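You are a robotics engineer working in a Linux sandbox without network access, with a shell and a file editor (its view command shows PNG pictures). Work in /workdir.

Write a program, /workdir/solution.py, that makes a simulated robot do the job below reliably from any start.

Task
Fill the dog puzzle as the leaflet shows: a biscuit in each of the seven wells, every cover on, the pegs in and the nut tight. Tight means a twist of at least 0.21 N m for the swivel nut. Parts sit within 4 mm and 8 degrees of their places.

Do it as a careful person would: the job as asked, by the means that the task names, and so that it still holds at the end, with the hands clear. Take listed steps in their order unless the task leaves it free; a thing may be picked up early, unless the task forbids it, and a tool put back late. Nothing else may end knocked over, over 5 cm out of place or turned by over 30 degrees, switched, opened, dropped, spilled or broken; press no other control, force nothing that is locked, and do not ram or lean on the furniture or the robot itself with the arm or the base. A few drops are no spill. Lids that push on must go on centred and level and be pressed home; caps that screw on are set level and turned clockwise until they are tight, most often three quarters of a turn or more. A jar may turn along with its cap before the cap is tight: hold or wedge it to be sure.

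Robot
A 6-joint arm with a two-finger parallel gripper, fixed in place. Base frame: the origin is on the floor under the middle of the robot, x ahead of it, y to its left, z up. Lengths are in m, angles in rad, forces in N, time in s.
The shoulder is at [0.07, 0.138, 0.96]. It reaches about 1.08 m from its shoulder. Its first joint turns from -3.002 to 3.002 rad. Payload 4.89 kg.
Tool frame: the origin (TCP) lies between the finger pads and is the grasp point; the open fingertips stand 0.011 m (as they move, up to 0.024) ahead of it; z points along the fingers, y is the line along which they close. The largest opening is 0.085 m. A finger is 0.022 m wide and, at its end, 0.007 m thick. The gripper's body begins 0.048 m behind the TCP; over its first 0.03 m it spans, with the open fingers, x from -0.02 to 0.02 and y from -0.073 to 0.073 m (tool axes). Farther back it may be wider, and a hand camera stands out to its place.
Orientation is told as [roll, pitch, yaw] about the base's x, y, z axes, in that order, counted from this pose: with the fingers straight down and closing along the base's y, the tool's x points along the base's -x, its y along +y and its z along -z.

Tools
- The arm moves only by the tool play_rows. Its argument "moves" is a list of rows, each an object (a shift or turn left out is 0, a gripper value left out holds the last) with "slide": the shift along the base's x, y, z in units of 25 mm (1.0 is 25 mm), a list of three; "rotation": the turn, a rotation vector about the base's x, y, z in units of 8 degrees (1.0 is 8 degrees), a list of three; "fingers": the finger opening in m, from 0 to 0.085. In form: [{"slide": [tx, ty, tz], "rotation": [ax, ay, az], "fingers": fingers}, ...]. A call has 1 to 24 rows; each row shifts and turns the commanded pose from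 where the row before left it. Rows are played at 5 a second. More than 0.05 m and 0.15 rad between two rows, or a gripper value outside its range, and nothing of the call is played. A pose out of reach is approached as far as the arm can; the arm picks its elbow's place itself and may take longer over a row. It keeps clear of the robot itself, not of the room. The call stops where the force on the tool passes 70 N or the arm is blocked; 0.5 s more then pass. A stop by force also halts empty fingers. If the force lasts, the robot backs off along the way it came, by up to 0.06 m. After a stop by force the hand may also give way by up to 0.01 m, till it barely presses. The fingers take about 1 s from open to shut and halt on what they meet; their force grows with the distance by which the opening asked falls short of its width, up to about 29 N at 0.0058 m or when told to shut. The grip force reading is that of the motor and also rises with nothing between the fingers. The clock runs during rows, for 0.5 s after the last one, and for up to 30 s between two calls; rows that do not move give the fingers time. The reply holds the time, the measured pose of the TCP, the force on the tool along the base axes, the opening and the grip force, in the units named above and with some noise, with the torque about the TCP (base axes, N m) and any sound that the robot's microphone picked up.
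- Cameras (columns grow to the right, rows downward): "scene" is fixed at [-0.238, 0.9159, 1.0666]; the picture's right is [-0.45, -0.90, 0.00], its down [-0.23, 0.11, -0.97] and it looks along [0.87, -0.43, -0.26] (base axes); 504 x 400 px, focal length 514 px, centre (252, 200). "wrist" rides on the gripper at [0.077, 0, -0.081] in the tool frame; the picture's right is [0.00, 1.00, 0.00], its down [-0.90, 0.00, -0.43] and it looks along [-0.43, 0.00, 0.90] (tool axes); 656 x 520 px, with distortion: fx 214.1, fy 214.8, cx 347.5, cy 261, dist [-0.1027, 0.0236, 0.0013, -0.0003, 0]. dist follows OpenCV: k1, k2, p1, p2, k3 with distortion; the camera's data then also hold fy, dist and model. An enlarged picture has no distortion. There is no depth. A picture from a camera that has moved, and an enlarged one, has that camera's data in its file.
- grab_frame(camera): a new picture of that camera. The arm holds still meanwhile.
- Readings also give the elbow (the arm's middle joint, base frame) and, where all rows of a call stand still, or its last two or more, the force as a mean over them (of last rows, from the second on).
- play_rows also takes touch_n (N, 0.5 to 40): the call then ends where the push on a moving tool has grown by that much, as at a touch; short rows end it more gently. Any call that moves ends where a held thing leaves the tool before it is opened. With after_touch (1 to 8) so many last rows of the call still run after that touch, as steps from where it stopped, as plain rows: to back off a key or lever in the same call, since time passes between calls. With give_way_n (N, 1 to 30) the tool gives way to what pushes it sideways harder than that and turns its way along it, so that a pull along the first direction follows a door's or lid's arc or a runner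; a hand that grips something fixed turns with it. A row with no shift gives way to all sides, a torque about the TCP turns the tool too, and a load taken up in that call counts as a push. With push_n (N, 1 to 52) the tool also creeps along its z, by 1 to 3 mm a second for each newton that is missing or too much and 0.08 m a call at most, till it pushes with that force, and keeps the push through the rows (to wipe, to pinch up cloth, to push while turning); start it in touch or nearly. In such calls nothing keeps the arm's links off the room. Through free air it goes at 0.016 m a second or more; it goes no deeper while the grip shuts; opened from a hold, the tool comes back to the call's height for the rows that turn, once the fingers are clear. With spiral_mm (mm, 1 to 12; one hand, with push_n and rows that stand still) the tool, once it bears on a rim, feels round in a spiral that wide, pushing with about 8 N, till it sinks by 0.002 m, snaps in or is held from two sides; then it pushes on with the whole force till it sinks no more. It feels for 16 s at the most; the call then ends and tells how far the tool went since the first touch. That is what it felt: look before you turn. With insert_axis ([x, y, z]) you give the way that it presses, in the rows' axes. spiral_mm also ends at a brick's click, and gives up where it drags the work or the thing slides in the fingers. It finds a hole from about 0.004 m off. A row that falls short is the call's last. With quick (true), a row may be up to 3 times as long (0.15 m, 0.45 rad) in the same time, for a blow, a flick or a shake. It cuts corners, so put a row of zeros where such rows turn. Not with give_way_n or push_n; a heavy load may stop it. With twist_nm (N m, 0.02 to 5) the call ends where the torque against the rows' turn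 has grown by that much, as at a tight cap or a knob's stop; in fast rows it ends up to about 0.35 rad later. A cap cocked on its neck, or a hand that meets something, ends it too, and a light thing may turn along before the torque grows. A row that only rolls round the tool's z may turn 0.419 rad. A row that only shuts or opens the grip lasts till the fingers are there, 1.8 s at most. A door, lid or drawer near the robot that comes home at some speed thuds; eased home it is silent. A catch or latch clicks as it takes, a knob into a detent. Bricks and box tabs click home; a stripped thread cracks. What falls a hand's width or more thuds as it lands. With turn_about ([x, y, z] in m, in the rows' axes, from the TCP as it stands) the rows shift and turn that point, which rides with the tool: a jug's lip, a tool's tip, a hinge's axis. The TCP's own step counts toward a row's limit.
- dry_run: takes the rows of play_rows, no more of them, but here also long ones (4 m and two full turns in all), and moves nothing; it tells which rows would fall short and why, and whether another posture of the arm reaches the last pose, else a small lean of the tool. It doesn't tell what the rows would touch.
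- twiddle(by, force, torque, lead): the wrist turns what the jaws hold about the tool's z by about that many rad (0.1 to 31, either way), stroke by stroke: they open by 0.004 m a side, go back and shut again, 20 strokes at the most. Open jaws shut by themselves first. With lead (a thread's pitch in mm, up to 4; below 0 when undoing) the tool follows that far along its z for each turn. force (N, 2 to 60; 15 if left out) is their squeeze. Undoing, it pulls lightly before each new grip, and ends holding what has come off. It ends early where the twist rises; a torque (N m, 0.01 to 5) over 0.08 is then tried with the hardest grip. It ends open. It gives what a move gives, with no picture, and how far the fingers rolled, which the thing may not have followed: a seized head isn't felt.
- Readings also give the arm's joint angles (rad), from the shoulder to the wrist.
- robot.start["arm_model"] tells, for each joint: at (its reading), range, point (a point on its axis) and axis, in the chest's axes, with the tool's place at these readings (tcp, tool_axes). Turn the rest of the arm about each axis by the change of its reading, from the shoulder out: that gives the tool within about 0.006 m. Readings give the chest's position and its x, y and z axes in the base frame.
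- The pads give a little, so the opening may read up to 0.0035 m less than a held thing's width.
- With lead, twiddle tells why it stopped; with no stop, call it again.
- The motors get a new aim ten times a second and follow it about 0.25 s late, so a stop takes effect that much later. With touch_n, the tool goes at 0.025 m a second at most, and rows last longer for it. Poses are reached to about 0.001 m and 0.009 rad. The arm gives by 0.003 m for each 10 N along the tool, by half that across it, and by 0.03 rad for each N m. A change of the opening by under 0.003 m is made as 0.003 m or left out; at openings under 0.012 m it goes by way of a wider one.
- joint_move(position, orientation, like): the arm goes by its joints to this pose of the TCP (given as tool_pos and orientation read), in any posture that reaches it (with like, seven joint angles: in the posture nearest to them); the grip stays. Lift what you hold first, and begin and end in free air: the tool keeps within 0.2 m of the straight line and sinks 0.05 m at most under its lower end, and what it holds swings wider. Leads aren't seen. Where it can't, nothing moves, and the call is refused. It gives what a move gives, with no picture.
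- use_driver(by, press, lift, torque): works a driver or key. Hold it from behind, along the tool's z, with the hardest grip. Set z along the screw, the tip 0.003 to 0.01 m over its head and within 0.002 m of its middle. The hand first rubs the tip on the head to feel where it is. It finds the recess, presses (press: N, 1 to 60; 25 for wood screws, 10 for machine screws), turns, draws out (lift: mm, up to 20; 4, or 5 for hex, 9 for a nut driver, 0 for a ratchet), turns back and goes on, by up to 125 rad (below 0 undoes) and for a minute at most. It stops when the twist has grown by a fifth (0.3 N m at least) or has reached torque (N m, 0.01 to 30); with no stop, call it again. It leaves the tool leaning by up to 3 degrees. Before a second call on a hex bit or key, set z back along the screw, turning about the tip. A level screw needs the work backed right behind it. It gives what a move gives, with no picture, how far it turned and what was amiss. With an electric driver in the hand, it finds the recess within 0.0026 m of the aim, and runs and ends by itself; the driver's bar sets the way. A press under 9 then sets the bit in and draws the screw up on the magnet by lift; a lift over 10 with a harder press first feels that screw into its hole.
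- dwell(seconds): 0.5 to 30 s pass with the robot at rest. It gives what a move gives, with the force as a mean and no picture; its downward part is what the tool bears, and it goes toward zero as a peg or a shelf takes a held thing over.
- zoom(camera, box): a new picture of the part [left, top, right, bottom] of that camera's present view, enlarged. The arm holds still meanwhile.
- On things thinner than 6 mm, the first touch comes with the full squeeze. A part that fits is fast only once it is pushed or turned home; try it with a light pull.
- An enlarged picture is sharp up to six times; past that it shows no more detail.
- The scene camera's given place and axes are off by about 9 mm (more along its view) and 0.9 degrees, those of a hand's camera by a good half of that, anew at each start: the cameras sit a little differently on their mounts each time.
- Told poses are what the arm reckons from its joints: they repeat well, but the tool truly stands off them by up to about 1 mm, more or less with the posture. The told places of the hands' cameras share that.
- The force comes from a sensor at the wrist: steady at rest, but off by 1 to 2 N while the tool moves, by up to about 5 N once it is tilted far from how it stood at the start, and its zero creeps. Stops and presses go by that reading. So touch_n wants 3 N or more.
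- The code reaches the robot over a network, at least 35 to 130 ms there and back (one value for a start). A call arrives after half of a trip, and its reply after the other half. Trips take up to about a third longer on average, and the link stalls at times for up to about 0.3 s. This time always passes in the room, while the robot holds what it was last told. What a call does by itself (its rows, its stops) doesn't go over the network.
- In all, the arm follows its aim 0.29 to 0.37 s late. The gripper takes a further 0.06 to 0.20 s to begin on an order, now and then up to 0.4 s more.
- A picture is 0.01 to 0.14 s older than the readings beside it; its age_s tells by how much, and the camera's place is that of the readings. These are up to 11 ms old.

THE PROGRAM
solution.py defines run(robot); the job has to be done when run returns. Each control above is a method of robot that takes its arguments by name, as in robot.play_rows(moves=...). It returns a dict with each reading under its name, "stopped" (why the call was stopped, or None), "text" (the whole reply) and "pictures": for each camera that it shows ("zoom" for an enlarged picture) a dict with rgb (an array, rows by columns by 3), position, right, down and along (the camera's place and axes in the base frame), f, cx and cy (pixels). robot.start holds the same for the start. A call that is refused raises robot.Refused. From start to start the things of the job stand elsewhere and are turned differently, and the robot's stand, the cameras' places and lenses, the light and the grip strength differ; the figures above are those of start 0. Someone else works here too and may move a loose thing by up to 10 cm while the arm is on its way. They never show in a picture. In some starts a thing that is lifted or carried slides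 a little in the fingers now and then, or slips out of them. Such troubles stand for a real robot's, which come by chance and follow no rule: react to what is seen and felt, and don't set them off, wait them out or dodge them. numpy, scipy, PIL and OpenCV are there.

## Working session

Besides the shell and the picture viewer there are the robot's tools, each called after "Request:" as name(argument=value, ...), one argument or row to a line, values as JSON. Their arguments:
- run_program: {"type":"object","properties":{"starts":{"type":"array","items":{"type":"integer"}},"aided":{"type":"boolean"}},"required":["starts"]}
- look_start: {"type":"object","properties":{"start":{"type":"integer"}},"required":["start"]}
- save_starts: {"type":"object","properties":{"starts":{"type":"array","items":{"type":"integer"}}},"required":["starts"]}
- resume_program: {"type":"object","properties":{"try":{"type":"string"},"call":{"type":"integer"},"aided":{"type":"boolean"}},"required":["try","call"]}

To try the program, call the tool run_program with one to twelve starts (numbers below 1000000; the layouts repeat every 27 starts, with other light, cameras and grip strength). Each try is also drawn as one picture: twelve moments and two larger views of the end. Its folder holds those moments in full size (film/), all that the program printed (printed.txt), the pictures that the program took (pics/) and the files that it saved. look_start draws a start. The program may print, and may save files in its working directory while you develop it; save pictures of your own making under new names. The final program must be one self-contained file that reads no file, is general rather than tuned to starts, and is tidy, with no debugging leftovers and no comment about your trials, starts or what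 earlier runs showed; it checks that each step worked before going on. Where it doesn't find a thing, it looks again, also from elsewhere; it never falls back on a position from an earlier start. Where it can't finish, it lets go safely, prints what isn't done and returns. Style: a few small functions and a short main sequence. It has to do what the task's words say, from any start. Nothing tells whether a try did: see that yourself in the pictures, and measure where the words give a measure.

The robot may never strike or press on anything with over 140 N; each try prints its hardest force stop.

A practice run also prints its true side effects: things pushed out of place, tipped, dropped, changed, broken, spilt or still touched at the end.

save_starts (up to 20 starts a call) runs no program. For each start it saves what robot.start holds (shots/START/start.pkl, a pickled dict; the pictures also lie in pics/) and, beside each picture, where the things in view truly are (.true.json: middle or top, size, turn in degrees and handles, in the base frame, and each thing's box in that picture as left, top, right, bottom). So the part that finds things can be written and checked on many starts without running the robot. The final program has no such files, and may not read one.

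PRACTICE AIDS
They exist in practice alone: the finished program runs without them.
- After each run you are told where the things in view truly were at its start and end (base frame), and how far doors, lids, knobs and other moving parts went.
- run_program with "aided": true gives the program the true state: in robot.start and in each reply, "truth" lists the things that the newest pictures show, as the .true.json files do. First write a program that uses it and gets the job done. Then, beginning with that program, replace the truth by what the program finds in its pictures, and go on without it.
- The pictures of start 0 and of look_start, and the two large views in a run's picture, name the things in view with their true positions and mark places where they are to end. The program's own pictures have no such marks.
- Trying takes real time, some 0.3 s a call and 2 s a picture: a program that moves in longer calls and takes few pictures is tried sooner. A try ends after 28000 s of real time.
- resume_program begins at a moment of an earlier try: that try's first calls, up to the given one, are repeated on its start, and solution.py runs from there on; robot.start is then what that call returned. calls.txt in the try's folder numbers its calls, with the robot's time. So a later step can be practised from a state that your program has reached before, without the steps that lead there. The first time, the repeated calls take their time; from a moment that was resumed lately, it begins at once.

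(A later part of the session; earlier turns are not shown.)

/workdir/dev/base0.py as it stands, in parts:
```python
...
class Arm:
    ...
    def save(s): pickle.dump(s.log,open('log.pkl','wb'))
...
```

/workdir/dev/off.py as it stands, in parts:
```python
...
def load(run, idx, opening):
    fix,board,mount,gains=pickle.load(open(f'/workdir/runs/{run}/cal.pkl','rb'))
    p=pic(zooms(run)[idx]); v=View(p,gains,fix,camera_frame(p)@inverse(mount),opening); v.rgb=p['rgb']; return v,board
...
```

Request:
run_program(
  starts=[20,21,22,23,24,25,26,55,57,59,62,64],
  aided=false,
)

```text
start 20: the program ran to its end; ended at 853 s after 413 calls; force stops 0; side effects: none; picture: runs/028_start20/film.png
truly, at the start (base frame, m): dog puzzle board middle [0.59, 0.401, 0.765], turned -54.0 degrees; dog biscuit middle [0.252, 0.715, 0.749], turned -27.0 degrees; dog biscuit middle [0.289, 0.676, 0.749], turned -7.0 degrees; dog biscuit middle [0.326, 0.636, 0.749], turned 13.0 degrees; dog biscuit middle [0.363, 0.597, 0.749], turned 33.0 degrees; dog biscuit middle [0.309, 0.732, 0.749], turned 53.0 degrees; dog biscuit middle [0.346, 0.692, 0.749], turned 73.0 degrees; dog biscuit middle [0.383, 0.653, 0.749], turned 93.0 degrees; puzzle slider middle [0.36, 0.341, 0.755], turned -11.0 degrees; puzzle slider middle [0.739, 0.058, 0.755], turned 175.0 degrees; swivel bone middle [0.262, 0.481, 0.745], turned 97.0 degrees; locking peg middle [0.914, 0.235, 0.762], turned 157.0 degrees; locking peg middle [0.679, -0.02, 0.762], turned -45.0 degrees; locking peg middle [0.647, 0.14, 0.762], turned -47.0 degrees; round lid middle [0.74, -0.048, 0.757], turned -43.0 degrees; square lid middle [0.534, 0.206, 0.757], turned -127.0 degrees
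truly, at the end (base frame, m): dog puzzle board middle [0.589, 0.401, 0.765], turned -53.0 degrees; puzzle slider middle [0.564, 0.331, 0.782], turned -53.0 degrees; puzzle slider middle [0.515, 0.397, 0.782], turned -53.0 degrees; swivel bone middle [0.579, 0.482, 0.772], turned -53.0 degrees; locking peg middle [0.541, 0.533, 0.781], turned -166.0 degrees; locking peg middle [0.493, 0.427, 0.771], turned -83.0 degrees; locking peg middle [0.587, 0.301, 0.771], turned -101.0 degrees; round lid middle [0.67, 0.399, 0.778], turned -7.0 degrees; square lid middle [0.647, 0.333, 0.778], turned -144.0 degrees; hexagonal lid middle [0.717, 0.336, 0.778], turned 126.0 degrees; swivel nut middle [0.58, 0.481, 0.785], turned 7.0 degrees; puzzle leaflet middle [0.772, 0.658, 0.873], turned -38.0 degrees; peg holder middle [0.819, 0.228, 0.749], turned -45.0 degrees; small baking sheet middle [0.327, 0.675, 0.744], turned -47.0 degrees
hexagonal lid: the hexagonal lid slipped out of the fingers
hexagonal lid: the fingers met something on their way down
The puzzle is filled and closed.

start 21: the program ran to its end; ended at 723 s after 369 calls; force stops 0; side effects: none; picture: runs/028_start21/film.png
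truly, at the start (base frame, m): dog puzzle board middle [0.404, 0.525, 0.765], turned 38.0 degrees; dog biscuit middle [0.119, 0.845, 0.749], turned -7.0 degrees; dog biscuit middle [0.167, 0.821, 0.749], turned 13.0 degrees; dog biscuit middle [0.215, 0.796, 0.749], turned 33.0 degrees; dog biscuit middle [0.263, 0.771, 0.749], turned 53.0 degrees; dog biscuit middle [0.167, 0.88, 0.749], turned 73.0 degrees; dog biscuit middle [0.215, 0.855, 0.749], turned 93.0 degrees; dog biscuit middle [0.263, 0.831, 0.749], turned 113.0 degrees; puzzle slider middle [0.474, 0.358, 0.755], turned 130.0 degrees; puzzle slider middle [0.594, 0.116, 0.755], turned 45.0 degrees; swivel bone middle [0.097, 0.659, 0.745], turned -67.0 degrees; locking peg middle [0.666, 0.307, 0.762], turned 62.0 degrees; locking peg middle [0.588, 0.189, 0.762], turned 21.0 degrees; locking peg middle [0.735, 0.217, 0.762], turned 114.0 degrees; round lid middle [0.483, 0.235, 0.757], turned 56.0 degrees; square lid middle [0.768, 0.398, 0.757], turned -133.0 degrees
truly, at the end (base frame, m): dog puzzle board middle [0.404, 0.525, 0.765], turned 38.0 degrees; puzzle slider middle [0.474, 0.501, 0.782], turned -142.0 degrees; puzzle slider middle [0.41, 0.451, 0.782], turned 38.0 degrees; swivel bone middle [0.324, 0.513, 0.772], turned 38.0 degrees; locking peg middle [0.503, 0.525, 0.771], turned 85.0 degrees; locking peg middle [0.381, 0.428, 0.771], turned 59.0 degrees; locking peg middle [0.273, 0.473, 0.781], turned 167.0 degrees; round lid middle [0.403, 0.606, 0.778], turned 94.0 degrees; square lid middle [0.469, 0.584, 0.778], turned -142.0 degrees; hexagonal lid middle [0.464, 0.654, 0.778], turned 158.0 degrees; swivel nut middle [0.324, 0.513, 0.785], turned -119.0 degrees; puzzle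 leaflet middle [0.631, 0.726, 0.873], turned -40.0 degrees; peg holder middle [0.677, 0.369, 0.749], turned -45.0 degrees; small baking sheet middle [0.204, 0.832, 0.744], turned -27.0 degrees
The puzzle is filled and closed.

start 22: the program ran to its end; ended at 784 s after 370 calls; force stops 0; side effects: none; picture: runs/028_start22/film.png
truly, at the start (base frame, m): dog puzzle board middle [0.582, 0.437, 0.765], turned -40.0 degrees; dog biscuit middle [0.335, 0.817, 0.749], turned -38.0 degrees; dog biscuit middle [0.364, 0.772, 0.749], turned -18.0 degrees; dog biscuit middle [0.393, 0.726, 0.749], turned 2.0 degrees; dog biscuit middle [0.422, 0.681, 0.749], turned 22.0 degrees; dog biscuit middle [0.394, 0.823, 0.749], turned 42.0 degrees; dog biscuit middle [0.423, 0.777, 0.749], turned 62.0 degrees; dog biscuit middle [0.452, 0.732, 0.749], turned 82.0 degrees; puzzle slider middle [0.683, 0.162, 0.755], turned 157.0 degrees; puzzle slider middle [0.411, 0.329, 0.755], turned 61.0 degrees; swivel bone middle [0.248, 0.63, 0.745], turned -98.0 degrees; locking peg middle [0.679, 0.561, 0.762], turned -179.0 degrees; locking peg middle [0.846, 0.381, 0.762], turned 143.0 degrees; locking peg middle [0.563, 0.255, 0.762], turned 103.0 degrees; round lid middle [0.751, 0.221, 0.757], turned 137.0 degrees; square lid middle [0.72, 0.026, 0.757], turned 172.0 degrees
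truly, at the end (base frame, m): dog puzzle board middle [0.582, 0.437, 0.765], turned -40.0 degrees; puzzle slider middle [0.51, 0.415, 0.782], turned 140.0 degrees; puzzle slider middle [0.573, 0.363, 0.782], turned 140.0 degrees; swivel bone middle [0.553, 0.513, 0.772], turned -40.0 degrees; locking peg middle [0.482, 0.439, 0.771], turned 111.0 degrees; locking peg middle [0.505, 0.554, 0.781], turned 163.0 degrees; locking peg middle [0.602, 0.338, 0.771], turned 48.0 degrees; round lid middle [0.661, 0.454, 0.778], turned 157.0 degrees; square lid middle [0.653, 0.384, 0.778], turned -130.0 degrees; hexagonal lid middle [0.721, 0.403, 0.778], turned -100.0 degrees; swivel nut middle [0.554, 0.512, 0.785], turned 172.0 degrees; peg holder middle [0.819, 0.298, 0.749], turned -45.0 degrees; puzzle leaflet middle [0.733, 0.766, 0.873], turned -43.0 degrees; small baking sheet middle [0.401, 0.763, 0.744], turned -58.0 degrees
The puzzle is filled and closed.

start 23: the program ran to its end; ended at 717 s after 353 calls; force stops 0; side effects: none; picture: runs/028_start23/film.png
truly, at the start (base frame, m): dog puzzle board middle [0.497, 0.49, 0.765], turned -43.0 degrees; dog biscuit middle [0.255, 0.83, 0.749], turned -23.0 degrees; dog biscuit middle [0.294, 0.793, 0.749], turned -3.0 degrees; dog biscuit middle [0.334, 0.756, 0.749], turned 17.0 degrees; dog biscuit middle [0.373, 0.719, 0.749], turned 37.0 degrees; dog biscuit middle [0.311, 0.85, 0.749], turned 57.0 degrees; dog biscuit middle [0.35, 0.813, 0.749], turned 77.0 degrees; dog biscuit middle [0.39, 0.777, 0.749], turned 97.0 degrees; puzzle slider middle [0.608, 0.149, 0.755], turned -139.0 degrees; puzzle slider middle [0.557, 0.229, 0.755], turned 31.0 degrees; swivel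 bone middle [0.209, 0.633, 0.745], turned 125.0 degrees; locking peg middle [0.568, 0.678, 0.762], turned 176.0 degrees; locking peg middle [0.615, 0.592, 0.762], turned 132.0 degrees; locking peg middle [0.859, 0.401, 0.762], turned 131.0 degrees; round lid middle [0.784, 0.415, 0.757], turned 45.0 degrees; square lid middle [0.403, 0.34, 0.757], turned -18.0 degrees
truly, at the end (base frame, m): dog puzzle board middle [0.497, 0.49, 0.765], turned -43.0 degrees; puzzle slider middle [0.425, 0.473, 0.782], turned -43.0 degrees; puzzle slider middle [0.484, 0.417, 0.782], turned -43.0 degrees; swivel bone middle [0.474, 0.567, 0.772], turned -43.0 degrees; locking peg middle [0.512, 0.391, 0.771], turned 89.0 degrees; locking peg middle [0.398, 0.499, 0.771], turned 58.0 degrees; locking peg middle [0.427, 0.611, 0.781], turned 163.0 degrees; round lid middle [0.578, 0.502, 0.778], turned 61.0 degrees; square lid middle [0.566, 0.433, 0.778], turned -44.0 degrees; hexagonal lid middle [0.634, 0.449, 0.778], turned 77.0 degrees; swivel nut middle [0.473, 0.567, 0.785], turned -74.0 degrees; puzzle leaflet middle [0.782, 0.716, 0.873], turned -34.0 degrees; peg holder middle [0.783, 0.334, 0.749], turned -45.0 degrees; small baking sheet middle [0.333, 0.794, 0.744], turned -43.0 degrees
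The puzzle is filled and closed.

start 24: the program ran to its end; ended at 814 s after 377 calls; force stops 0; side effects: none; picture: runs/028_start24/film.png
truly, at the start (base frame, m): dog puzzle board middle [0.591, 0.531, 0.765], turned -43.0 degrees; dog biscuit middle [0.346, 0.846, 0.749], turned -17.0 degrees; dog biscuit middle [0.389, 0.813, 0.749], turned 3.0 degrees; dog biscuit middle [0.432, 0.781, 0.749], turned 23.0 degrees; dog biscuit middle [0.476, 0.749, 0.749], turned 43.0 degrees; dog biscuit middle [0.399, 0.872, 0.749], turned 63.0 degrees; dog biscuit middle [0.442, 0.84, 0.749], turned 83.0 degrees; dog biscuit middle [0.486, 0.807, 0.749], turned 103.0 degrees; puzzle slider middle [0.789, 0.567, 0.755], turned -165.0 degrees; puzzle slider middle [0.966, 0.198, 0.755], turned 15.0 degrees; swivel bone middle [0.33, 0.668, 0.745], turned -59.0 degrees; locking peg middle [0.546, 0.338, 0.762], turned 28.0 degrees; locking peg middle [0.905, 0.108, 0.762], turned 162.0 degrees; locking peg middle [0.64, 0.247, 0.762], turned 39.0 degrees; round lid middle [0.891, 0.527, 0.757], turned 125.0 degrees; square lid middle [0.691, 0.287, 0.757], turned 98.0 degrees
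truly, at the end (base frame, m): dog puzzle board middle [0.591, 0.532, 0.765], turned -43.0 degrees; puzzle slider middle [0.578, 0.458, 0.782], turned 137.0 degrees; puzzle slider middle [0.518, 0.515, 0.782], turned 137.0 degrees; swivel bone middle [0.567, 0.609, 0.772], turned -43.0 degrees; locking peg middle [0.605, 0.433, 0.771], turned -30.0 degrees; locking peg middle [0.52, 0.653, 0.781], turned 49.0 degrees; locking peg middle [0.491, 0.54, 0.771], turned -17.0 degrees; round lid middle [0.671, 0.544, 0.778], turned 126.0 degrees; square lid middle [0.66, 0.475, 0.778], turned 136.0 degrees; hexagonal lid middle [0.728, 0.491, 0.778], turned 76.0 degrees; swivel nut middle [0.567, 0.609, 0.785], turned -170.0 degrees; puzzle leaflet middle [0.755, 0.82, 0.873], turned -46.0 degrees; small baking sheet middle [0.427, 0.819, 0.744], turned -37.0 degrees; peg holder middle [0.89, 0.369, 0.749], turned -45.0 degrees
biscuit 5: the fingers did not close on the biscuit
peg 3: the peg slipped out of the fingers
The puzzle is filled and closed.

start 25: the program ran to its end; ended at 819 s after 386 calls; force stops 0; side effects: none; picture: runs/028_start25/film.png
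truly, at the start (base frame, m): dog puzzle board middle [0.612, 0.535, 0.765], turned 38.0 degrees; dog biscuit middle [0.385, 0.822, 0.749], turned -29.0 degrees; dog biscuit middle [0.421, 0.781, 0.749], turned -9.0 degrees; dog biscuit middle [0.456, 0.74, 0.749], turned 11.0 degrees; dog biscuit middle [0.491, 0.699, 0.749], turned 31.0 degrees; dog biscuit middle [0.443, 0.836, 0.749], turned 51.0 degrees; dog biscuit middle [0.478, 0.795, 0.749], turned 71.0 degrees; dog biscuit middle [0.513, 0.754, 0.749], turned 91.0 degrees; puzzle slider middle [0.912, 0.207, 0.755], turned 112.0 degrees; puzzle slider middle [0.902, 0.463, 0.755], turned -132.0 degrees; swivel bone middle [0.267, 0.687, 0.745], turned 114.0 degrees; locking peg middle [0.839, 0.413, 0.762], turned 130.0 degrees; locking peg middle [0.808, 0.488, 0.762], turned -175.0 degrees; locking peg middle [0.706, 0.275, 0.762], turned -49.0 degrees; round lid middle [0.733, 0.352, 0.757], turned 60.0 degrees; square lid middle [0.992, 0.415, 0.757], turned 174.0 degrees
truly, at the end (base frame, m): dog puzzle board middle [0.612, 0.535, 0.765], turned 38.0 degrees; puzzle slider middle [0.617, 0.461, 0.782], turned -142.0 degrees; puzzle slider middle [0.683, 0.51, 0.782], turned -142.0 degrees; swivel bone middle [0.532, 0.524, 0.772], turned 38.0 degrees; locking peg middle [0.712, 0.534, 0.771], turned -177.0 degrees; locking peg middle [0.588, 0.438, 0.771], turned -167.0 degrees; locking peg middle [0.482, 0.484, 0.781], turned -25.0 degrees; round lid middle [0.612, 0.616, 0.778], turned 83.0 degrees; square lid middle [0.678, 0.594, 0.778], turned -142.0 degrees; hexagonal lid middle [0.674, 0.664, 0.778], turned -22.0 degrees; swivel nut middle [0.532, 0.523, 0.785], turned 32.0 degrees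; puzzle leaflet middle [0.862, 0.741, 0.873], turned -37.0 degrees; small baking sheet middle [0.459, 0.778, 0.744], turned -49.0 degrees; peg holder middle [0.925, 0.334, 0.749], turned -45.0 degrees
biscuit 2: the fingers did not close on the biscuit
The puzzle is filled and closed.

start 26: the program ran to its end; ended at 934 s after 460 calls; force stops 0; side effects: none; picture: runs/028_start26/film.png
truly, at the start (base frame, m): dog puzzle board middle [0.594, 0.489, 0.765], turned -46.0 degrees; dog biscuit middle [0.27, 0.765, 0.749], turned -24.0 degrees; dog biscuit middle [0.309, 0.727, 0.749], turned -4.0 degrees; dog biscuit middle [0.347, 0.69, 0.749], turned 16.0 degrees; dog biscuit middle [0.386, 0.652, 0.749], turned 36.0 degrees; dog biscuit middle [0.326, 0.784, 0.749], turned 56.0 degrees; dog biscuit middle [0.365, 0.747, 0.749], turned 76.0 degrees; dog biscuit middle [0.404, 0.709, 0.749], turned 96.0 degrees; puzzle slider middle [0.953, 0.457, 0.755], turned -135.0 degrees; puzzle slider middle [0.761, 0.325, 0.755], turned -41.0 degrees; swivel bone middle [0.299, 0.569, 0.745], turned 135.0 degrees; locking peg middle [0.667, 0.662, 0.762], turned -121.0 degrees; locking peg middle [0.788, 0.21, 0.762], turned 141.0 degrees; locking peg middle [0.786, 0.272, 0.762], turned 162.0 degrees; round lid middle [0.733, 0.642, 0.757], turned -127.0 degrees; square lid middle [0.652, 0.236, 0.757], turned 91.0 degrees
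truly, at the end (base frame, m): dog puzzle board middle [0.593, 0.489, 0.765], turned -46.0 degrees; puzzle slider middle [0.52, 0.476, 0.782], turned -46.0 degrees; puzzle slider middle [0.577, 0.417, 0.782], turned -46.0 degrees; swivel bone middle [0.574, 0.567, 0.772], turned -46.0 degrees; locking peg middle [0.603, 0.39, 0.771], turned -167.0 degrees; locking peg middle [0.495, 0.503, 0.771], turned 94.0 degrees; locking peg middle [0.529, 0.614, 0.781], turned -74.0 degrees; round lid middle [0.674, 0.498, 0.778], turned -128.0 degrees; square lid middle [0.659, 0.43, 0.778], turned 134.0 degrees; hexagonal lid middle [0.728, 0.442, 0.778], turned -107.0 degrees; swivel nut middle [0.574, 0.567, 0.785], turned -92.0 degrees; puzzle leaflet middle [0.825, 0.762, 0.873], turned -43.0 degrees; peg holder middle [0.854, 0.334, 0.749], turned -45.0 degrees; small baking sheet middle [0.347, 0.728, 0.744], turned -44.0 degrees
peg 2: the peg slipped out of the fingers
nut: what looked like a nut does not have its shape
nut: the fingers did not close on the nut
The puzzle is filled and closed.

start 55: the program ran to its end; ended at 765 s after 366 calls; force stops 0; side effects: none; picture: runs/028_start55/film.png
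truly, at the start (base frame, m): dog puzzle board middle [0.599, 0.511, 0.765], turned -41.0 degrees; dog biscuit middle [0.329, 0.849, 0.749], turned -25.0 degrees; dog biscuit middle [0.367, 0.81, 0.749], turned -5.0 degrees; dog biscuit middle [0.405, 0.772, 0.749], turned 15.0 degrees; dog biscuit middle [0.443, 0.733, 0.749], turned 35.0 degrees; dog biscuit middle [0.386, 0.867, 0.749], turned 55.0 degrees; dog biscuit middle [0.424, 0.828, 0.749], turned 75.0 degrees; dog biscuit middle [0.462, 0.79, 0.749], turned 95.0 degrees; puzzle slider middle [0.999, 0.384, 0.755], turned -138.0 degrees; puzzle slider middle [0.932, 0.222, 0.755], turned 34.0 degrees; swivel bone middle [0.351, 0.614, 0.745], turned 50.0 degrees; locking peg middle [0.825, 0.361, 0.762], turned 127.0 degrees; locking peg middle [0.74, 0.162, 0.762], turned 139.0 degrees; locking peg middle [0.846, 0.054, 0.762], turned 166.0 degrees; round lid middle [0.801, 0.553, 0.757], turned 62.0 degrees; square lid middle [0.727, 0.633, 0.757], turned 115.0 degrees
truly, at the end (base frame, m): dog puzzle board middle [0.599, 0.511, 0.765], turned -41.0 degrees; puzzle slider middle [0.527, 0.491, 0.782], turned -41.0 degrees; puzzle slider middle [0.589, 0.437, 0.782], turned 139.0 degrees; swivel bone middle [0.573, 0.588, 0.772], turned -41.0 degrees; locking peg middle [0.617, 0.413, 0.771], turned 71.0 degrees; locking peg middle [0.499, 0.517, 0.771], turned 98.0 degrees; locking peg middle [0.524, 0.63, 0.781], turned -145.0 degrees; round lid middle [0.679, 0.526, 0.778], turned 66.0 degrees; square lid middle [0.67, 0.457, 0.778], turned 139.0 degrees; hexagonal lid middle [0.738, 0.475, 0.778], turned -42.0 degrees; swivel nut middle [0.573, 0.587, 0.785], turned -174.0 degrees; peg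 holder middle [0.89, 0.369, 0.749], turned -45.0 degrees; puzzle leaflet middle [0.907, 0.752, 0.873], turned -31.0 degrees; small baking sheet middle [0.406, 0.81, 0.744], turned -45.0 degrees
The puzzle is filled and closed.

start 57: the program ran to its end; ended at 789 s after 360 calls; force stops 0; side effects: none; picture: runs/028_start57/film.png
truly, at the start (base frame, m): dog puzzle board middle [0.494, 0.584, 0.765], turned -136.0 degrees; dog biscuit middle [0.299, 0.89, 0.749], turned -28.0 degrees; dog biscuit middle [0.335, 0.85, 0.749], turned -8.0 degrees; dog biscuit middle [0.372, 0.81, 0.749], turned 12.0 degrees; dog biscuit middle [0.408, 0.77, 0.749], turned 32.0 degrees; dog biscuit middle [0.357, 0.906, 0.749], turned 52.0 degrees; dog biscuit middle [0.393, 0.866, 0.749], turned 72.0 degrees; dog biscuit middle [0.429, 0.826, 0.749], turned 92.0 degrees; puzzle slider middle [0.561, 0.413, 0.755], turned 167.0 degrees; puzzle slider middle [0.647, 0.467, 0.755], turned 40.0 degrees; swivel bone middle [0.28, 0.662, 0.745], turned -17.0 degrees; locking peg middle [0.922, 0.557, 0.762], turned 35.0 degrees; locking peg middle [0.801, 0.221, 0.762], turned -72.0 degrees; locking peg middle [0.633, 0.371, 0.762], turned -37.0 degrees; round lid middle [0.702, 0.242, 0.757], turned -75.0 degrees; square lid middle [0.537, 0.322, 0.757], turned -93.0 degrees
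truly, at the end (base frame, m): dog puzzle board middle [0.494, 0.583, 0.765], turned -136.0 degrees; puzzle slider middle [0.48, 0.657, 0.782], turned -136.0 degrees; puzzle slider middle [0.421, 0.6, 0.782], turned 44.0 degrees; swivel bone middle [0.572, 0.603, 0.772], turned -136.0 degrees; locking peg middle [0.508, 0.683, 0.771], turned 49.0 degrees; locking peg middle [0.618, 0.648, 0.781], turned -29.0 degrees; locking peg middle [0.394, 0.574, 0.771], turned -8.0 degrees; round lid middle [0.502, 0.502, 0.778], turned -46.0 degrees; square lid middle [0.434, 0.518, 0.778], turned -46.0 degrees; hexagonal lid middle [0.445, 0.449, 0.778], turned -136.0 degrees; swivel nut middle [0.572, 0.603, 0.785], turned -138.0 degrees; puzzle leaflet middle [0.758, 0.816, 0.873], turned -33.0 degrees; small baking sheet middle [0.374, 0.848, 0.744], turned -48.0 degrees; peg holder middle [0.819, 0.369, 0.749], turned -45.0 degrees
The puzzle is filled and closed.

start 59: the program ran to its end; ended at 704 s after 359 calls; force stops 0; side effects: none; picture: runs/028_start59/film.png
truly, at the start (base frame, m): dog puzzle board middle [0.446, 0.544, 0.765], turned -46.0 degrees; dog biscuit middle [0.173, 0.851, 0.749], turned -12.0 degrees; dog biscuit middle [0.219, 0.823, 0.749], turned 8.0 degrees; dog biscuit middle [0.265, 0.795, 0.749], turned 28.0 degrees; dog biscuit middle [0.311, 0.767, 0.749], turned 48.0 degrees; dog biscuit middle [0.224, 0.882, 0.749], turned 68.0 degrees; dog biscuit middle [0.27, 0.854, 0.749], turned 88.0 degrees; dog biscuit middle [0.316, 0.826, 0.749], turned 108.0 degrees; puzzle slider middle [0.316, 0.453, 0.755], turned 37.0 degrees; puzzle slider middle [0.648, 0.571, 0.755], turned 8.0 degrees; swivel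 bone middle [0.13, 0.69, 0.745], turned 117.0 degrees; locking peg middle [0.854, 0.493, 0.762], turned -32.0 degrees; locking peg middle [0.369, 0.427, 0.762], turned -124.0 degrees; locking peg middle [0.727, 0.249, 0.762], turned -154.0 degrees; round lid middle [0.501, 0.738, 0.757], turned -108.0 degrees; square lid middle [0.663, 0.222, 0.757], turned 127.0 degrees
truly, at the end (base frame, m): dog puzzle board middle [0.445, 0.543, 0.765], turned -46.0 degrees; puzzle slider middle [0.429, 0.47, 0.782], turned -46.0 degrees; puzzle slider middle [0.372, 0.529, 0.782], turned -46.0 degrees; swivel bone middle [0.425, 0.622, 0.772], turned -45.0 degrees; locking peg middle [0.347, 0.556, 0.771], turned -108.0 degrees; locking peg middle [0.456, 0.443, 0.771], turned 145.0 degrees; locking peg middle [0.38, 0.667, 0.781], turned -109.0 degrees; round lid middle [0.526, 0.552, 0.778], turned -109.0 degrees; square lid middle [0.512, 0.483, 0.778], turned 134.0 degrees; hexagonal lid middle [0.581, 0.496, 0.778], turned -166.0 degrees; swivel nut middle [0.425, 0.621, 0.785], turned 74.0 degrees; peg holder middle [0.713, 0.404, 0.749], turned -45.0 degrees; puzzle leaflet middle [0.578, 0.889, 0.873], turned -48.0 degrees; small baking sheet middle [0.256, 0.832, 0.744], turned -32.0 degrees
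The puzzle is filled and closed.

start 62: the program ran to its end; ended at 745 s after 360 calls; force stops 0; side effects: none; picture: runs/028_start62/film.png
truly, at the start (base frame, m): dog puzzle board middle [0.607, 0.53, 0.765], turned -36.0 degrees; dog biscuit middle [0.313, 0.839, 0.749], turned -47.0 degrees; dog biscuit middle [0.334, 0.789, 0.749], turned -27.0 degrees; dog biscuit middle [0.355, 0.739, 0.749], turned -7.0 degrees; dog biscuit middle [0.376, 0.689, 0.749], turned 13.0 degrees; dog biscuit middle [0.372, 0.834, 0.749], turned 33.0 degrees; dog biscuit middle [0.393, 0.784, 0.749], turned 53.0 degrees; dog biscuit middle [0.414, 0.735, 0.749], turned 73.0 degrees; puzzle slider middle [0.888, 0.451, 0.755], turned -179.0 degrees; puzzle slider middle [1.016, 0.343, 0.755], turned -19.0 degrees; swivel bone middle [0.269, 0.612, 0.745], turned 142.0 degrees; locking peg middle [0.93, 0.366, 0.762], turned -65.0 degrees; locking peg middle [0.567, 0.295, 0.762], turned -6.0 degrees; locking peg middle [0.763, 0.358, 0.762], turned 31.0 degrees; round lid middle [0.677, 0.284, 0.757], turned 24.0 degrees; square lid middle [0.51, 0.347, 0.757], turned 105.0 degrees
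truly, at the end (base frame, m): dog puzzle board middle [0.606, 0.53, 0.765], turned -36.0 degrees; puzzle slider middle [0.602, 0.456, 0.782], turned 144.0 degrees; puzzle slider middle [0.536, 0.504, 0.782], turned -36.0 degrees; swivel bone middle [0.573, 0.604, 0.772], turned -36.0 degrees; locking peg middle [0.522, 0.642, 0.781], turned -41.0 degrees; locking peg middle [0.507, 0.527, 0.771], turned -58.0 degrees; locking peg middle [0.633, 0.434, 0.771], turned -21.0 degrees; round lid middle [0.685, 0.553, 0.778], turned 48.0 degrees; square lid middle [0.682, 0.482, 0.778], turned 144.0 degrees; hexagonal lid middle [0.747, 0.506, 0.778], turned -36.0 degrees; swivel nut middle [0.574, 0.604, 0.785], turned -98.0 degrees; puzzle leaflet middle [0.78, 0.729, 0.873], turned -41.0 degrees; peg holder middle [0.854, 0.334, 0.749], turned -45.0 degrees; small baking sheet middle [0.369, 0.774, 0.744], turned -67.0 degrees
The puzzle is filled and closed.

start 64: the program ran to its end; ended at 776 s after 364 calls; force stops 0; side effects: none; picture: runs/028_start64/film.png
truly, at the start (base frame, m): dog puzzle board middle [0.559, 0.523, 0.765], turned 51.0 degrees; dog biscuit middle [0.317, 0.863, 0.749], turned -42.0 degrees; dog biscuit middle [0.342, 0.815, 0.749], turned -22.0 degrees; dog biscuit middle [0.367, 0.768, 0.749], turned -2.0 degrees; dog biscuit middle [0.392, 0.72, 0.749], turned 18.0 degrees; dog biscuit middle [0.376, 0.864, 0.749], turned 38.0 degrees; dog biscuit middle [0.401, 0.816, 0.749], turned 58.0 degrees; dog biscuit middle [0.426, 0.768, 0.749], turned 78.0 degrees; puzzle slider middle [0.884, 0.508, 0.755], turned -141.0 degrees; puzzle slider middle [0.582, 0.27, 0.755], turned 154.0 degrees; swivel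 bone middle [0.306, 0.587, 0.745], turned 121.0 degrees; locking peg middle [0.835, 0.165, 0.762], turned -95.0 degrees; locking peg middle [0.857, 0.427, 0.762], turned 60.0 degrees; locking peg middle [0.893, 0.159, 0.762], turned -147.0 degrees; round lid middle [0.685, 0.18, 0.757], turned 128.0 degrees; square lid middle [0.728, 0.376, 0.757], turned -134.0 degrees
truly, at the end (base frame, m): dog puzzle board middle [0.559, 0.523, 0.765], turned 51.0 degrees; puzzle slider middle [0.581, 0.452, 0.782], turned -129.0 degrees; puzzle slider middle [0.633, 0.516, 0.782], turned -129.0 degrees; swivel bone middle [0.484, 0.493, 0.772], turned 51.0 degrees; locking peg middle [0.559, 0.423, 0.771], turned -44.0 degrees; locking peg middle [0.657, 0.545, 0.771], turned -158.0 degrees; locking peg middle [0.444, 0.443, 0.781], turned -111.0 degrees; round lid middle [0.54, 0.602, 0.778], turned 164.0 degrees; square lid middle [0.61, 0.596, 0.778], turned -129.0 degrees; hexagonal lid middle [0.589, 0.663, 0.778], turned 112.0 degrees; swivel nut middle [0.484, 0.493, 0.785], turned 95.0 degrees; puzzle leaflet middle [0.693, 0.822, 0.873], turned -46.0 degrees; peg holder middle [0.819, 0.369, 0.749], turned -45.0 degrees; small baking sheet middle [0.378, 0.804, 0.744], turned -62.0 degrees
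square lid: the square lid slipped out of the fingers
The puzzle is filled and closed.
```

```bash
cd /workdir; ls runs/028_start26 runs/028_start26/film; ls runs/028_start26/pics | wc -l; for s in 20 21 22 23 24 25 26 55 57 59 62 64; do echo "== $s"; grep -i twiddle runs/028_start$s/calls.txt | cut -c1-260; done
```

```text
runs/028_start26:
calls.txt
film
film.png
pics
printed.txt
solution.py

runs/028_start26/film:
00_0s.png
01_22s.png
02_69s.png
03_96s.png
04_149s.png
05_194s.png
06_272s.png
07_341s.png
08_480s.png
09_603s.png
10_884s.png
11_934s.png
256
== 20
285 534.2 s twiddle
287 600.9 s twiddle
289 636.9 s twiddle
291 650.7 s twiddle
== 21
285 507.7 s twiddle
287 571.1 s twiddle
291 608.4 s twiddle
293 621.8 s twiddle
== 22
290 564.0 s twiddle
294 631.8 s twiddle
296 668.6 s twiddle
300 684.4 s twiddle
== 23
268 503.6 s twiddle
270 568.0 s twiddle
272 603.2 s twiddle
278 619.9 s twiddle
== 24
304 605.2 s twiddle
306 670.1 s twiddle
308 705.7 s twiddle
310 719.1 s twiddle
== 25
297 575.6 s twiddle
299 642.6 s twiddle
305 682.8 s twiddle
307 696.4 s twiddle
== 26
381 721.7 s twiddle
383 787.4 s twiddle
385 824.8 s twiddle
387 839.5 s twiddle
== 55
285 551.5 s twiddle
287 617.6 s twiddle
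289 654.4 s twiddle
291 668.5 s twiddle
== 57
285 562.9 s twiddle
287 629.6 s twiddle
289 666.4 s twiddle
291 680.6 s twiddle
== 59
275 495.1 s twiddle
277 557.7 s twiddle
279 592.9 s twiddle
281 605.8 s twiddle
== 62
280 530.2 s twiddle
282 596.1 s twiddle
284 636.0 s twiddle
286 649.3 s twiddle
== 64
270 528.2 s twiddle
272 596.0 s twiddle
274 632.7 s twiddle
276 646.6 s twiddle
```

View /workdir/runs/028_start26/film.png

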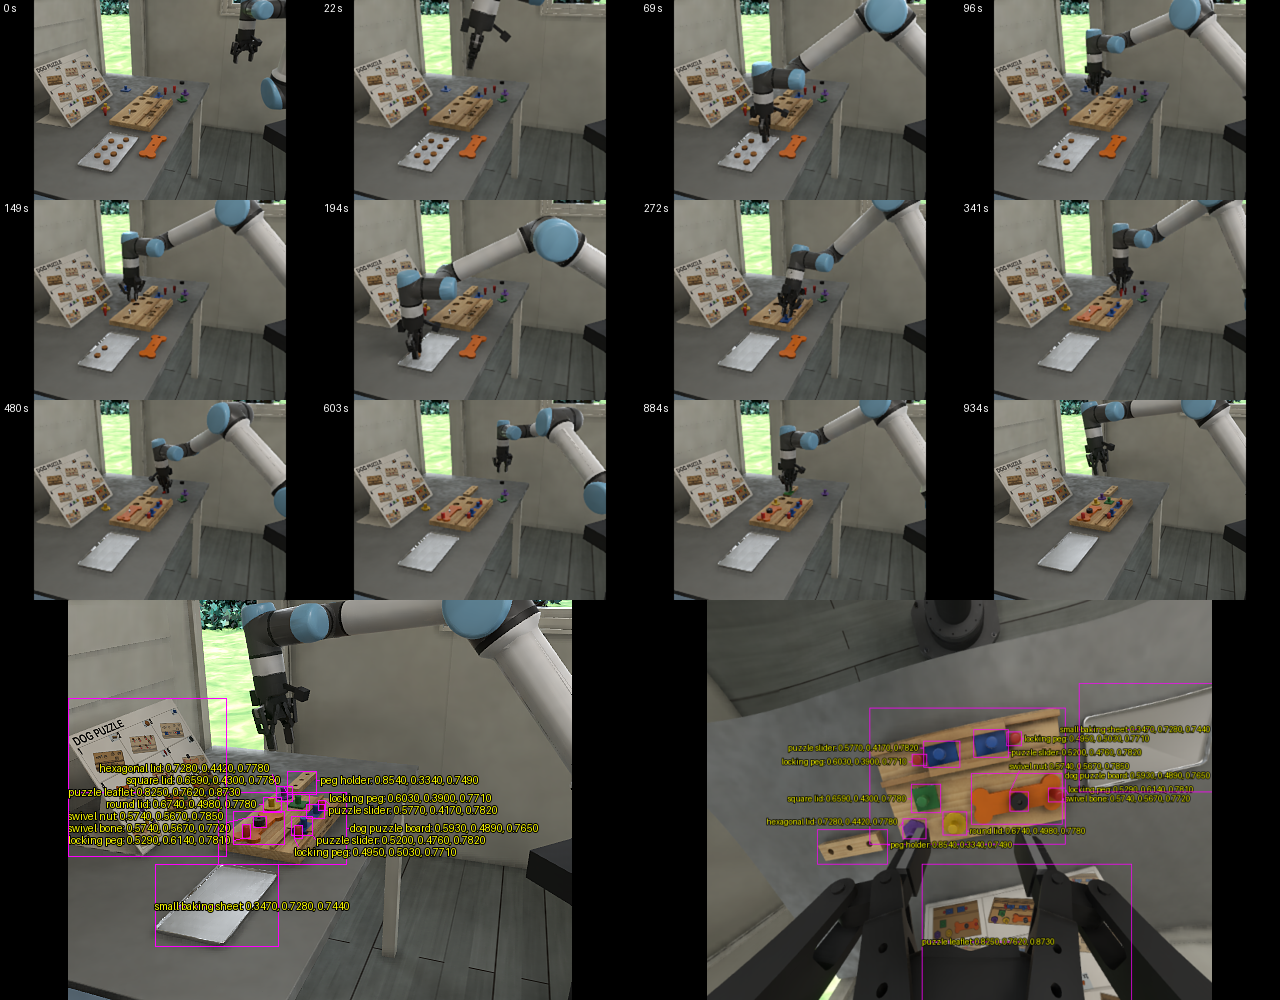

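```bash
cd /workdir && cat runs/028_start26/printed.txt; sed -n 255,385p runs/028_start26/calls.txt | awk '{printf "%s ", $0; if (NR%4==0) print ""}'; echo; ls runs/028_start26/pics | grep png | tr '\n' ' '; cat dev/show.py; cat dev/crops.py
```

```text
peg 2: the peg slipped out of the fingers
nut: what looked like a nut does not have its shape
nut: the fingers did not close on the nut
The puzzle is filled and closed.
255 419.9 s zoom 256 424.0 s play_rows 257 424.0 s zoom 258 427.2 s play_rows 
259 427.3 s zoom 260 432.0 s play_rows 261 432.1 s zoom 262 436.0 s play_rows 
263 436.1 s zoom 264 436.5 s zoom 265 439.7 s play_rows 266 439.8 s zoom 
267 444.2 s play_rows 268 444.2 s zoom 269 446.2 s play_rows 270 446.3 s zoom 
271 449.2 s play_rows 272 449.3 s zoom 273 454.0 s play_rows 274 454.1 s zoom 
275 461.8 s play_rows 276 462.7 s play_rows 277 467.2 s play_rows 278 468.4 s play_rows 
279 473.6 s play_rows 280 473.6 s zoom 281 474.7 s play_rows 282 479.6 s play_rows 
283 480.5 s play_rows 284 481.6 s play_rows 285 482.9 s play_rows 286 487.3 s play_rows 
287 487.3 s zoom 288 489.7 s play_rows 289 489.7 s zoom 290 492.7 s play_rows 
291 492.8 s zoom 292 497.5 s play_rows 293 497.6 s zoom 294 510.4 s play_rows 
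295 511.2 s play_rows 296 515.8 s play_rows 297 517.1 s play_rows 298 522.1 s play_rows 
299 522.1 s zoom 300 523.2 s play_rows 301 527.9 s play_rows 302 529.7 s play_rows 
303 530.8 s play_rows 304 533.8 s play_rows 305 533.9 s zoom 306 535.5 s play_rows 
307 536.5 s play_rows 308 539.3 s play_rows 309 540.6 s play_rows 310 543.4 s play_rows 
311 543.4 s zoom 312 543.6 s zoom 313 544.7 s play_rows 314 545.6 s play_rows 
315 546.5 s play_rows 316 547.4 s play_rows 317 549.7 s play_rows 318 550.6 s play_rows 
319 552.5 s play_rows 320 554.4 s play_rows 321 556.2 s play_rows 322 557.0 s play_rows 
323 557.1 s zoom 324 560.8 s play_rows 325 560.9 s zoom 326 562.9 s play_rows 
327 563.1 s zoom 328 566.1 s play_rows 329 566.1 s zoom 330 570.9 s play_rows 
331 570.9 s zoom 332 571.9 s play_rows 333 575.2 s play_rows 334 575.2 s zoom 
335 577.7 s play_rows 336 577.8 s zoom 337 579.4 s play_rows 338 579.5 s zoom 
339 582.9 s play_rows 340 582.9 s zoom 341 587.8 s play_rows 342 587.9 s zoom 
343 591.9 s play_rows 344 592.0 s zoom 345 592.6 s zoom 346 596.0 s play_rows 
347 596.1 s zoom 348 600.9 s play_rows 349 600.9 s zoom 350 602.6 s play_rows 
351 603.5 s play_rows 352 608.0 s play_rows 353 609.5 s play_rows 354 611.2 s play_rows 
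355 612.5 s play_rows 356 617.2 s play_rows 357 617.3 s zoom 358 619.8 s play_rows 
359 619.8 s zoom 360 625.3 s play_rows 361 625.3 s zoom 362 627.5 s play_rows 
363 627.6 s zoom 364 629.3 s play_rows 365 630.2 s play_rows 366 631.1 s play_rows 
367 635.6 s play_rows 368 637.1 s play_rows 369 641.8 s play_rows 370 641.9 s zoom 
371 642.1 s zoom 372 643.0 s play_rows 373 644.0 s play_rows 374 644.9 s play_rows 
375 646.4 s play_rows 376 647.3 s play_rows 377 649.2 s play_rows 378 651.1 s play_rows 
379 652.6 s play_rows 380 653.5 s play_rows 381 721.7 s twiddle 382 722.6 s play_rows 
383 787.4 s twiddle 384 788.3 s play_rows 385 824.8 s twiddle 
000_scene.png 000_wrist.png 002_zoom.png 003_zoom.png 006_zoom.png 008_zoom.png 011_zoom.png 013_zoom.png 016_zoom.png 019_zoom.png 020_zoom.png 022_zoom.png 023_zoom.png 026_zoom.png 027_zoom.png 030_zoom.png 038_zoom.png 039_zoom.png 044_zoom.png 047_zoom.png 054_zoom.png 055_zoom.png 061_zoom.png 064_zoom.png 072_zoom.png 073_zoom.png 078_zoom.png 081_zoom.png 089_zoom.png 090_zoom.png 096_zoom.png 098_zoom.png 106_zoom.png 107_zoom.png 112_zoom.png 115_zoom.png 122_zoom.png 123_zoom.png 129_zoom.png 131_zoom.png 139_zoom.png 140_zoom.png 145_zoom.png 148_zoom.png 156_zoom.png 157_zoom.png 177_zoom.png 179_zoom.png 186_zoom.png 187_zoom.png 204_zoom.png 206_zoom.png 214_zoom.png 215_zoom.png 229_zoom.png 231_zoom.png 237_zoom.png 238_zoom.png 249_zoom.png 251_zoom.png 261_zoom.png 263_zoom.png 265_zoom.png 268_zoom.png 270_zoom.png 272_zoom.png 279_zoom.png 280_zoom.png 292_zoom.png 294_zoom.png 297_zoom.png 299_zoom.png 301_zoom.png 302_zoom.png 304_zoom.png 306_zoom.png 308_zoom.png 310_zoom.png 313_zoom.png 319_zoom.png 327_zoom.png 329_zoom.png 331_zoom.png 333_zoom.png 340_zoom.png 346_zoom.png 353_zoom.png 354_zoom.png 365_zoom.png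 367_zoom.png 369_zoom.png 371_zoom.png 374_zoom.png 377_zoom.png 379_zoom.png 381_zoom.png 383_zoom.png 385_zoom.png 387_zoom.png 388_zoom.png 390_zoom.png 392_zoom.png 401_zoom.png 403_zoom.png 405_zoom.png 407_zoom.png 415_zoom.png 416_zoom.png 437_zoom.png 439_zoom.png 445_zoom.png 446_zoom.png 459_zoom.png 461_zoom.png 468_zoom.png 469_zoom.png 478_zoom.png 480_zoom.png 486_zoom.png 487_zoom.png 499_zoom.png 501_zoom.png 502_zoom.png 503_zoom.png 504_zoom.png 505_zoom.png 506_zoom.png 507_zoom.png import sys; sys.path.insert(0,'/workdir/dev')
from off import *
def overlay(v,kind,frame,r=0.8*MM):
    im=v.rgb[:,:,::-1].copy()
    pts,n,found,clear=match(v,frame,kind,r)
    for a in v.project(carry(frame,pts)): cv2.circle(im,tuple(np.round(a).astype(int)),1,(0,255,255),-1)
    return im
if __name__=='__main__':
    run,tag,cols,scale=sys.argv[1],sys.argv[2],int(sys.argv[3]),float(sys.argv[4])
    es=[e for e in entries(run) if e['tag']==tag]
    if len(sys.argv)>5: es=eval('es['+sys.argv[5]+']')
    ims=[]
    for e in es:
        v=eview(run,e); im=overlay(v,KN[e['kind']],e['frame']); cv2.putText(im,str(e['index']),(5,25),0,0.9,(0,255,255),2); ims.append(im)
    sheet(ims,cols,'/workdir/view/a.png',scale)
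import glob, json, numpy as np, sys
from PIL import Image, ImageDraw
run=sys.argv[1]; P=np.array(eval(sys.argv[2])); a,b=int(sys.argv[3]),int(sys.argv[4])
tiles=[]
for f in sorted(glob.glob(f'runs/{run}/pics/*zoom.json'), key=lambda f:int(f.split('/')[-1].split('_')[0])):
    n=int(f.split('/')[-1].split('_')[0])
    if not a<=n<=b: continue
    j=json.load(open(f)); 
    R=np.array([j['right'],j['down'],j['along']]); l=R@(P-np.array(j['position']))
    if l[2]<0.02: continue
    u,v=l[:2]/l[2]*j['f']+[j['cx'],j['cy']]; r=0.035/l[2]*j['f']
    im=Image.open(f.replace('.json','.png'))
    if not(0<u<im.size[0] and 0<v<im.size[1]): continue
    t=im.crop((int(u-r),int(v-r),int(u+r),int(v+r))).resize((200,200),Image.BICUBIC); ImageDraw.Draw(t).text((2,2),str(n)); tiles.append(t)
c=8; o=Image.new('RGB',(200*c,200*((len(tiles)+c-1)//c)))
for i,t in enumerate(tiles): o.paste(t,(200*(i%c),200*(i//c)))
o.save('view/a.png'); print(len(tiles))
```

```bash
cd /workdir && cat > dev/tiles.py <<'EOF'
import glob, json, sys
from PIL import Image, ImageDraw
run,a,b=sys.argv[1],int(sys.argv[2]),int(sys.argv[3]); c=int(sys.argv[4]) if len(sys.argv)>4 else 5
w=1600//c; h=int(w*520/656); tiles=[]
for f in sorted(glob.glob(f'runs/{run}/pics/*zoom.png'), key=lambda f:int(f.split('/')[-1].split('_')[0])):
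    n=int(f.split('/')[-1].split('_')[0])
    if a<=n<=b:
        t=Image.open(f).convert('RGB').resize((w,h)); j=json.load(open(f.replace('.png','.json')))
        ImageDraw.Draw(t).text((2,2),f"{n} {[round(x,2) for x in j['position']]}",fill=(255,255,0)); tiles.append(t)
o=Image.new('RGB',(w*c,h*((len(tiles)+c-1)//c)))
for i,t in enumerate(tiles): o.paste(t,(w*(i%c),h*(i//c)))
o.save('view/a.png'); print(len(tiles))
EOF
python3 dev/tiles.py 028_start26 364 416 5
```

```text
20
```

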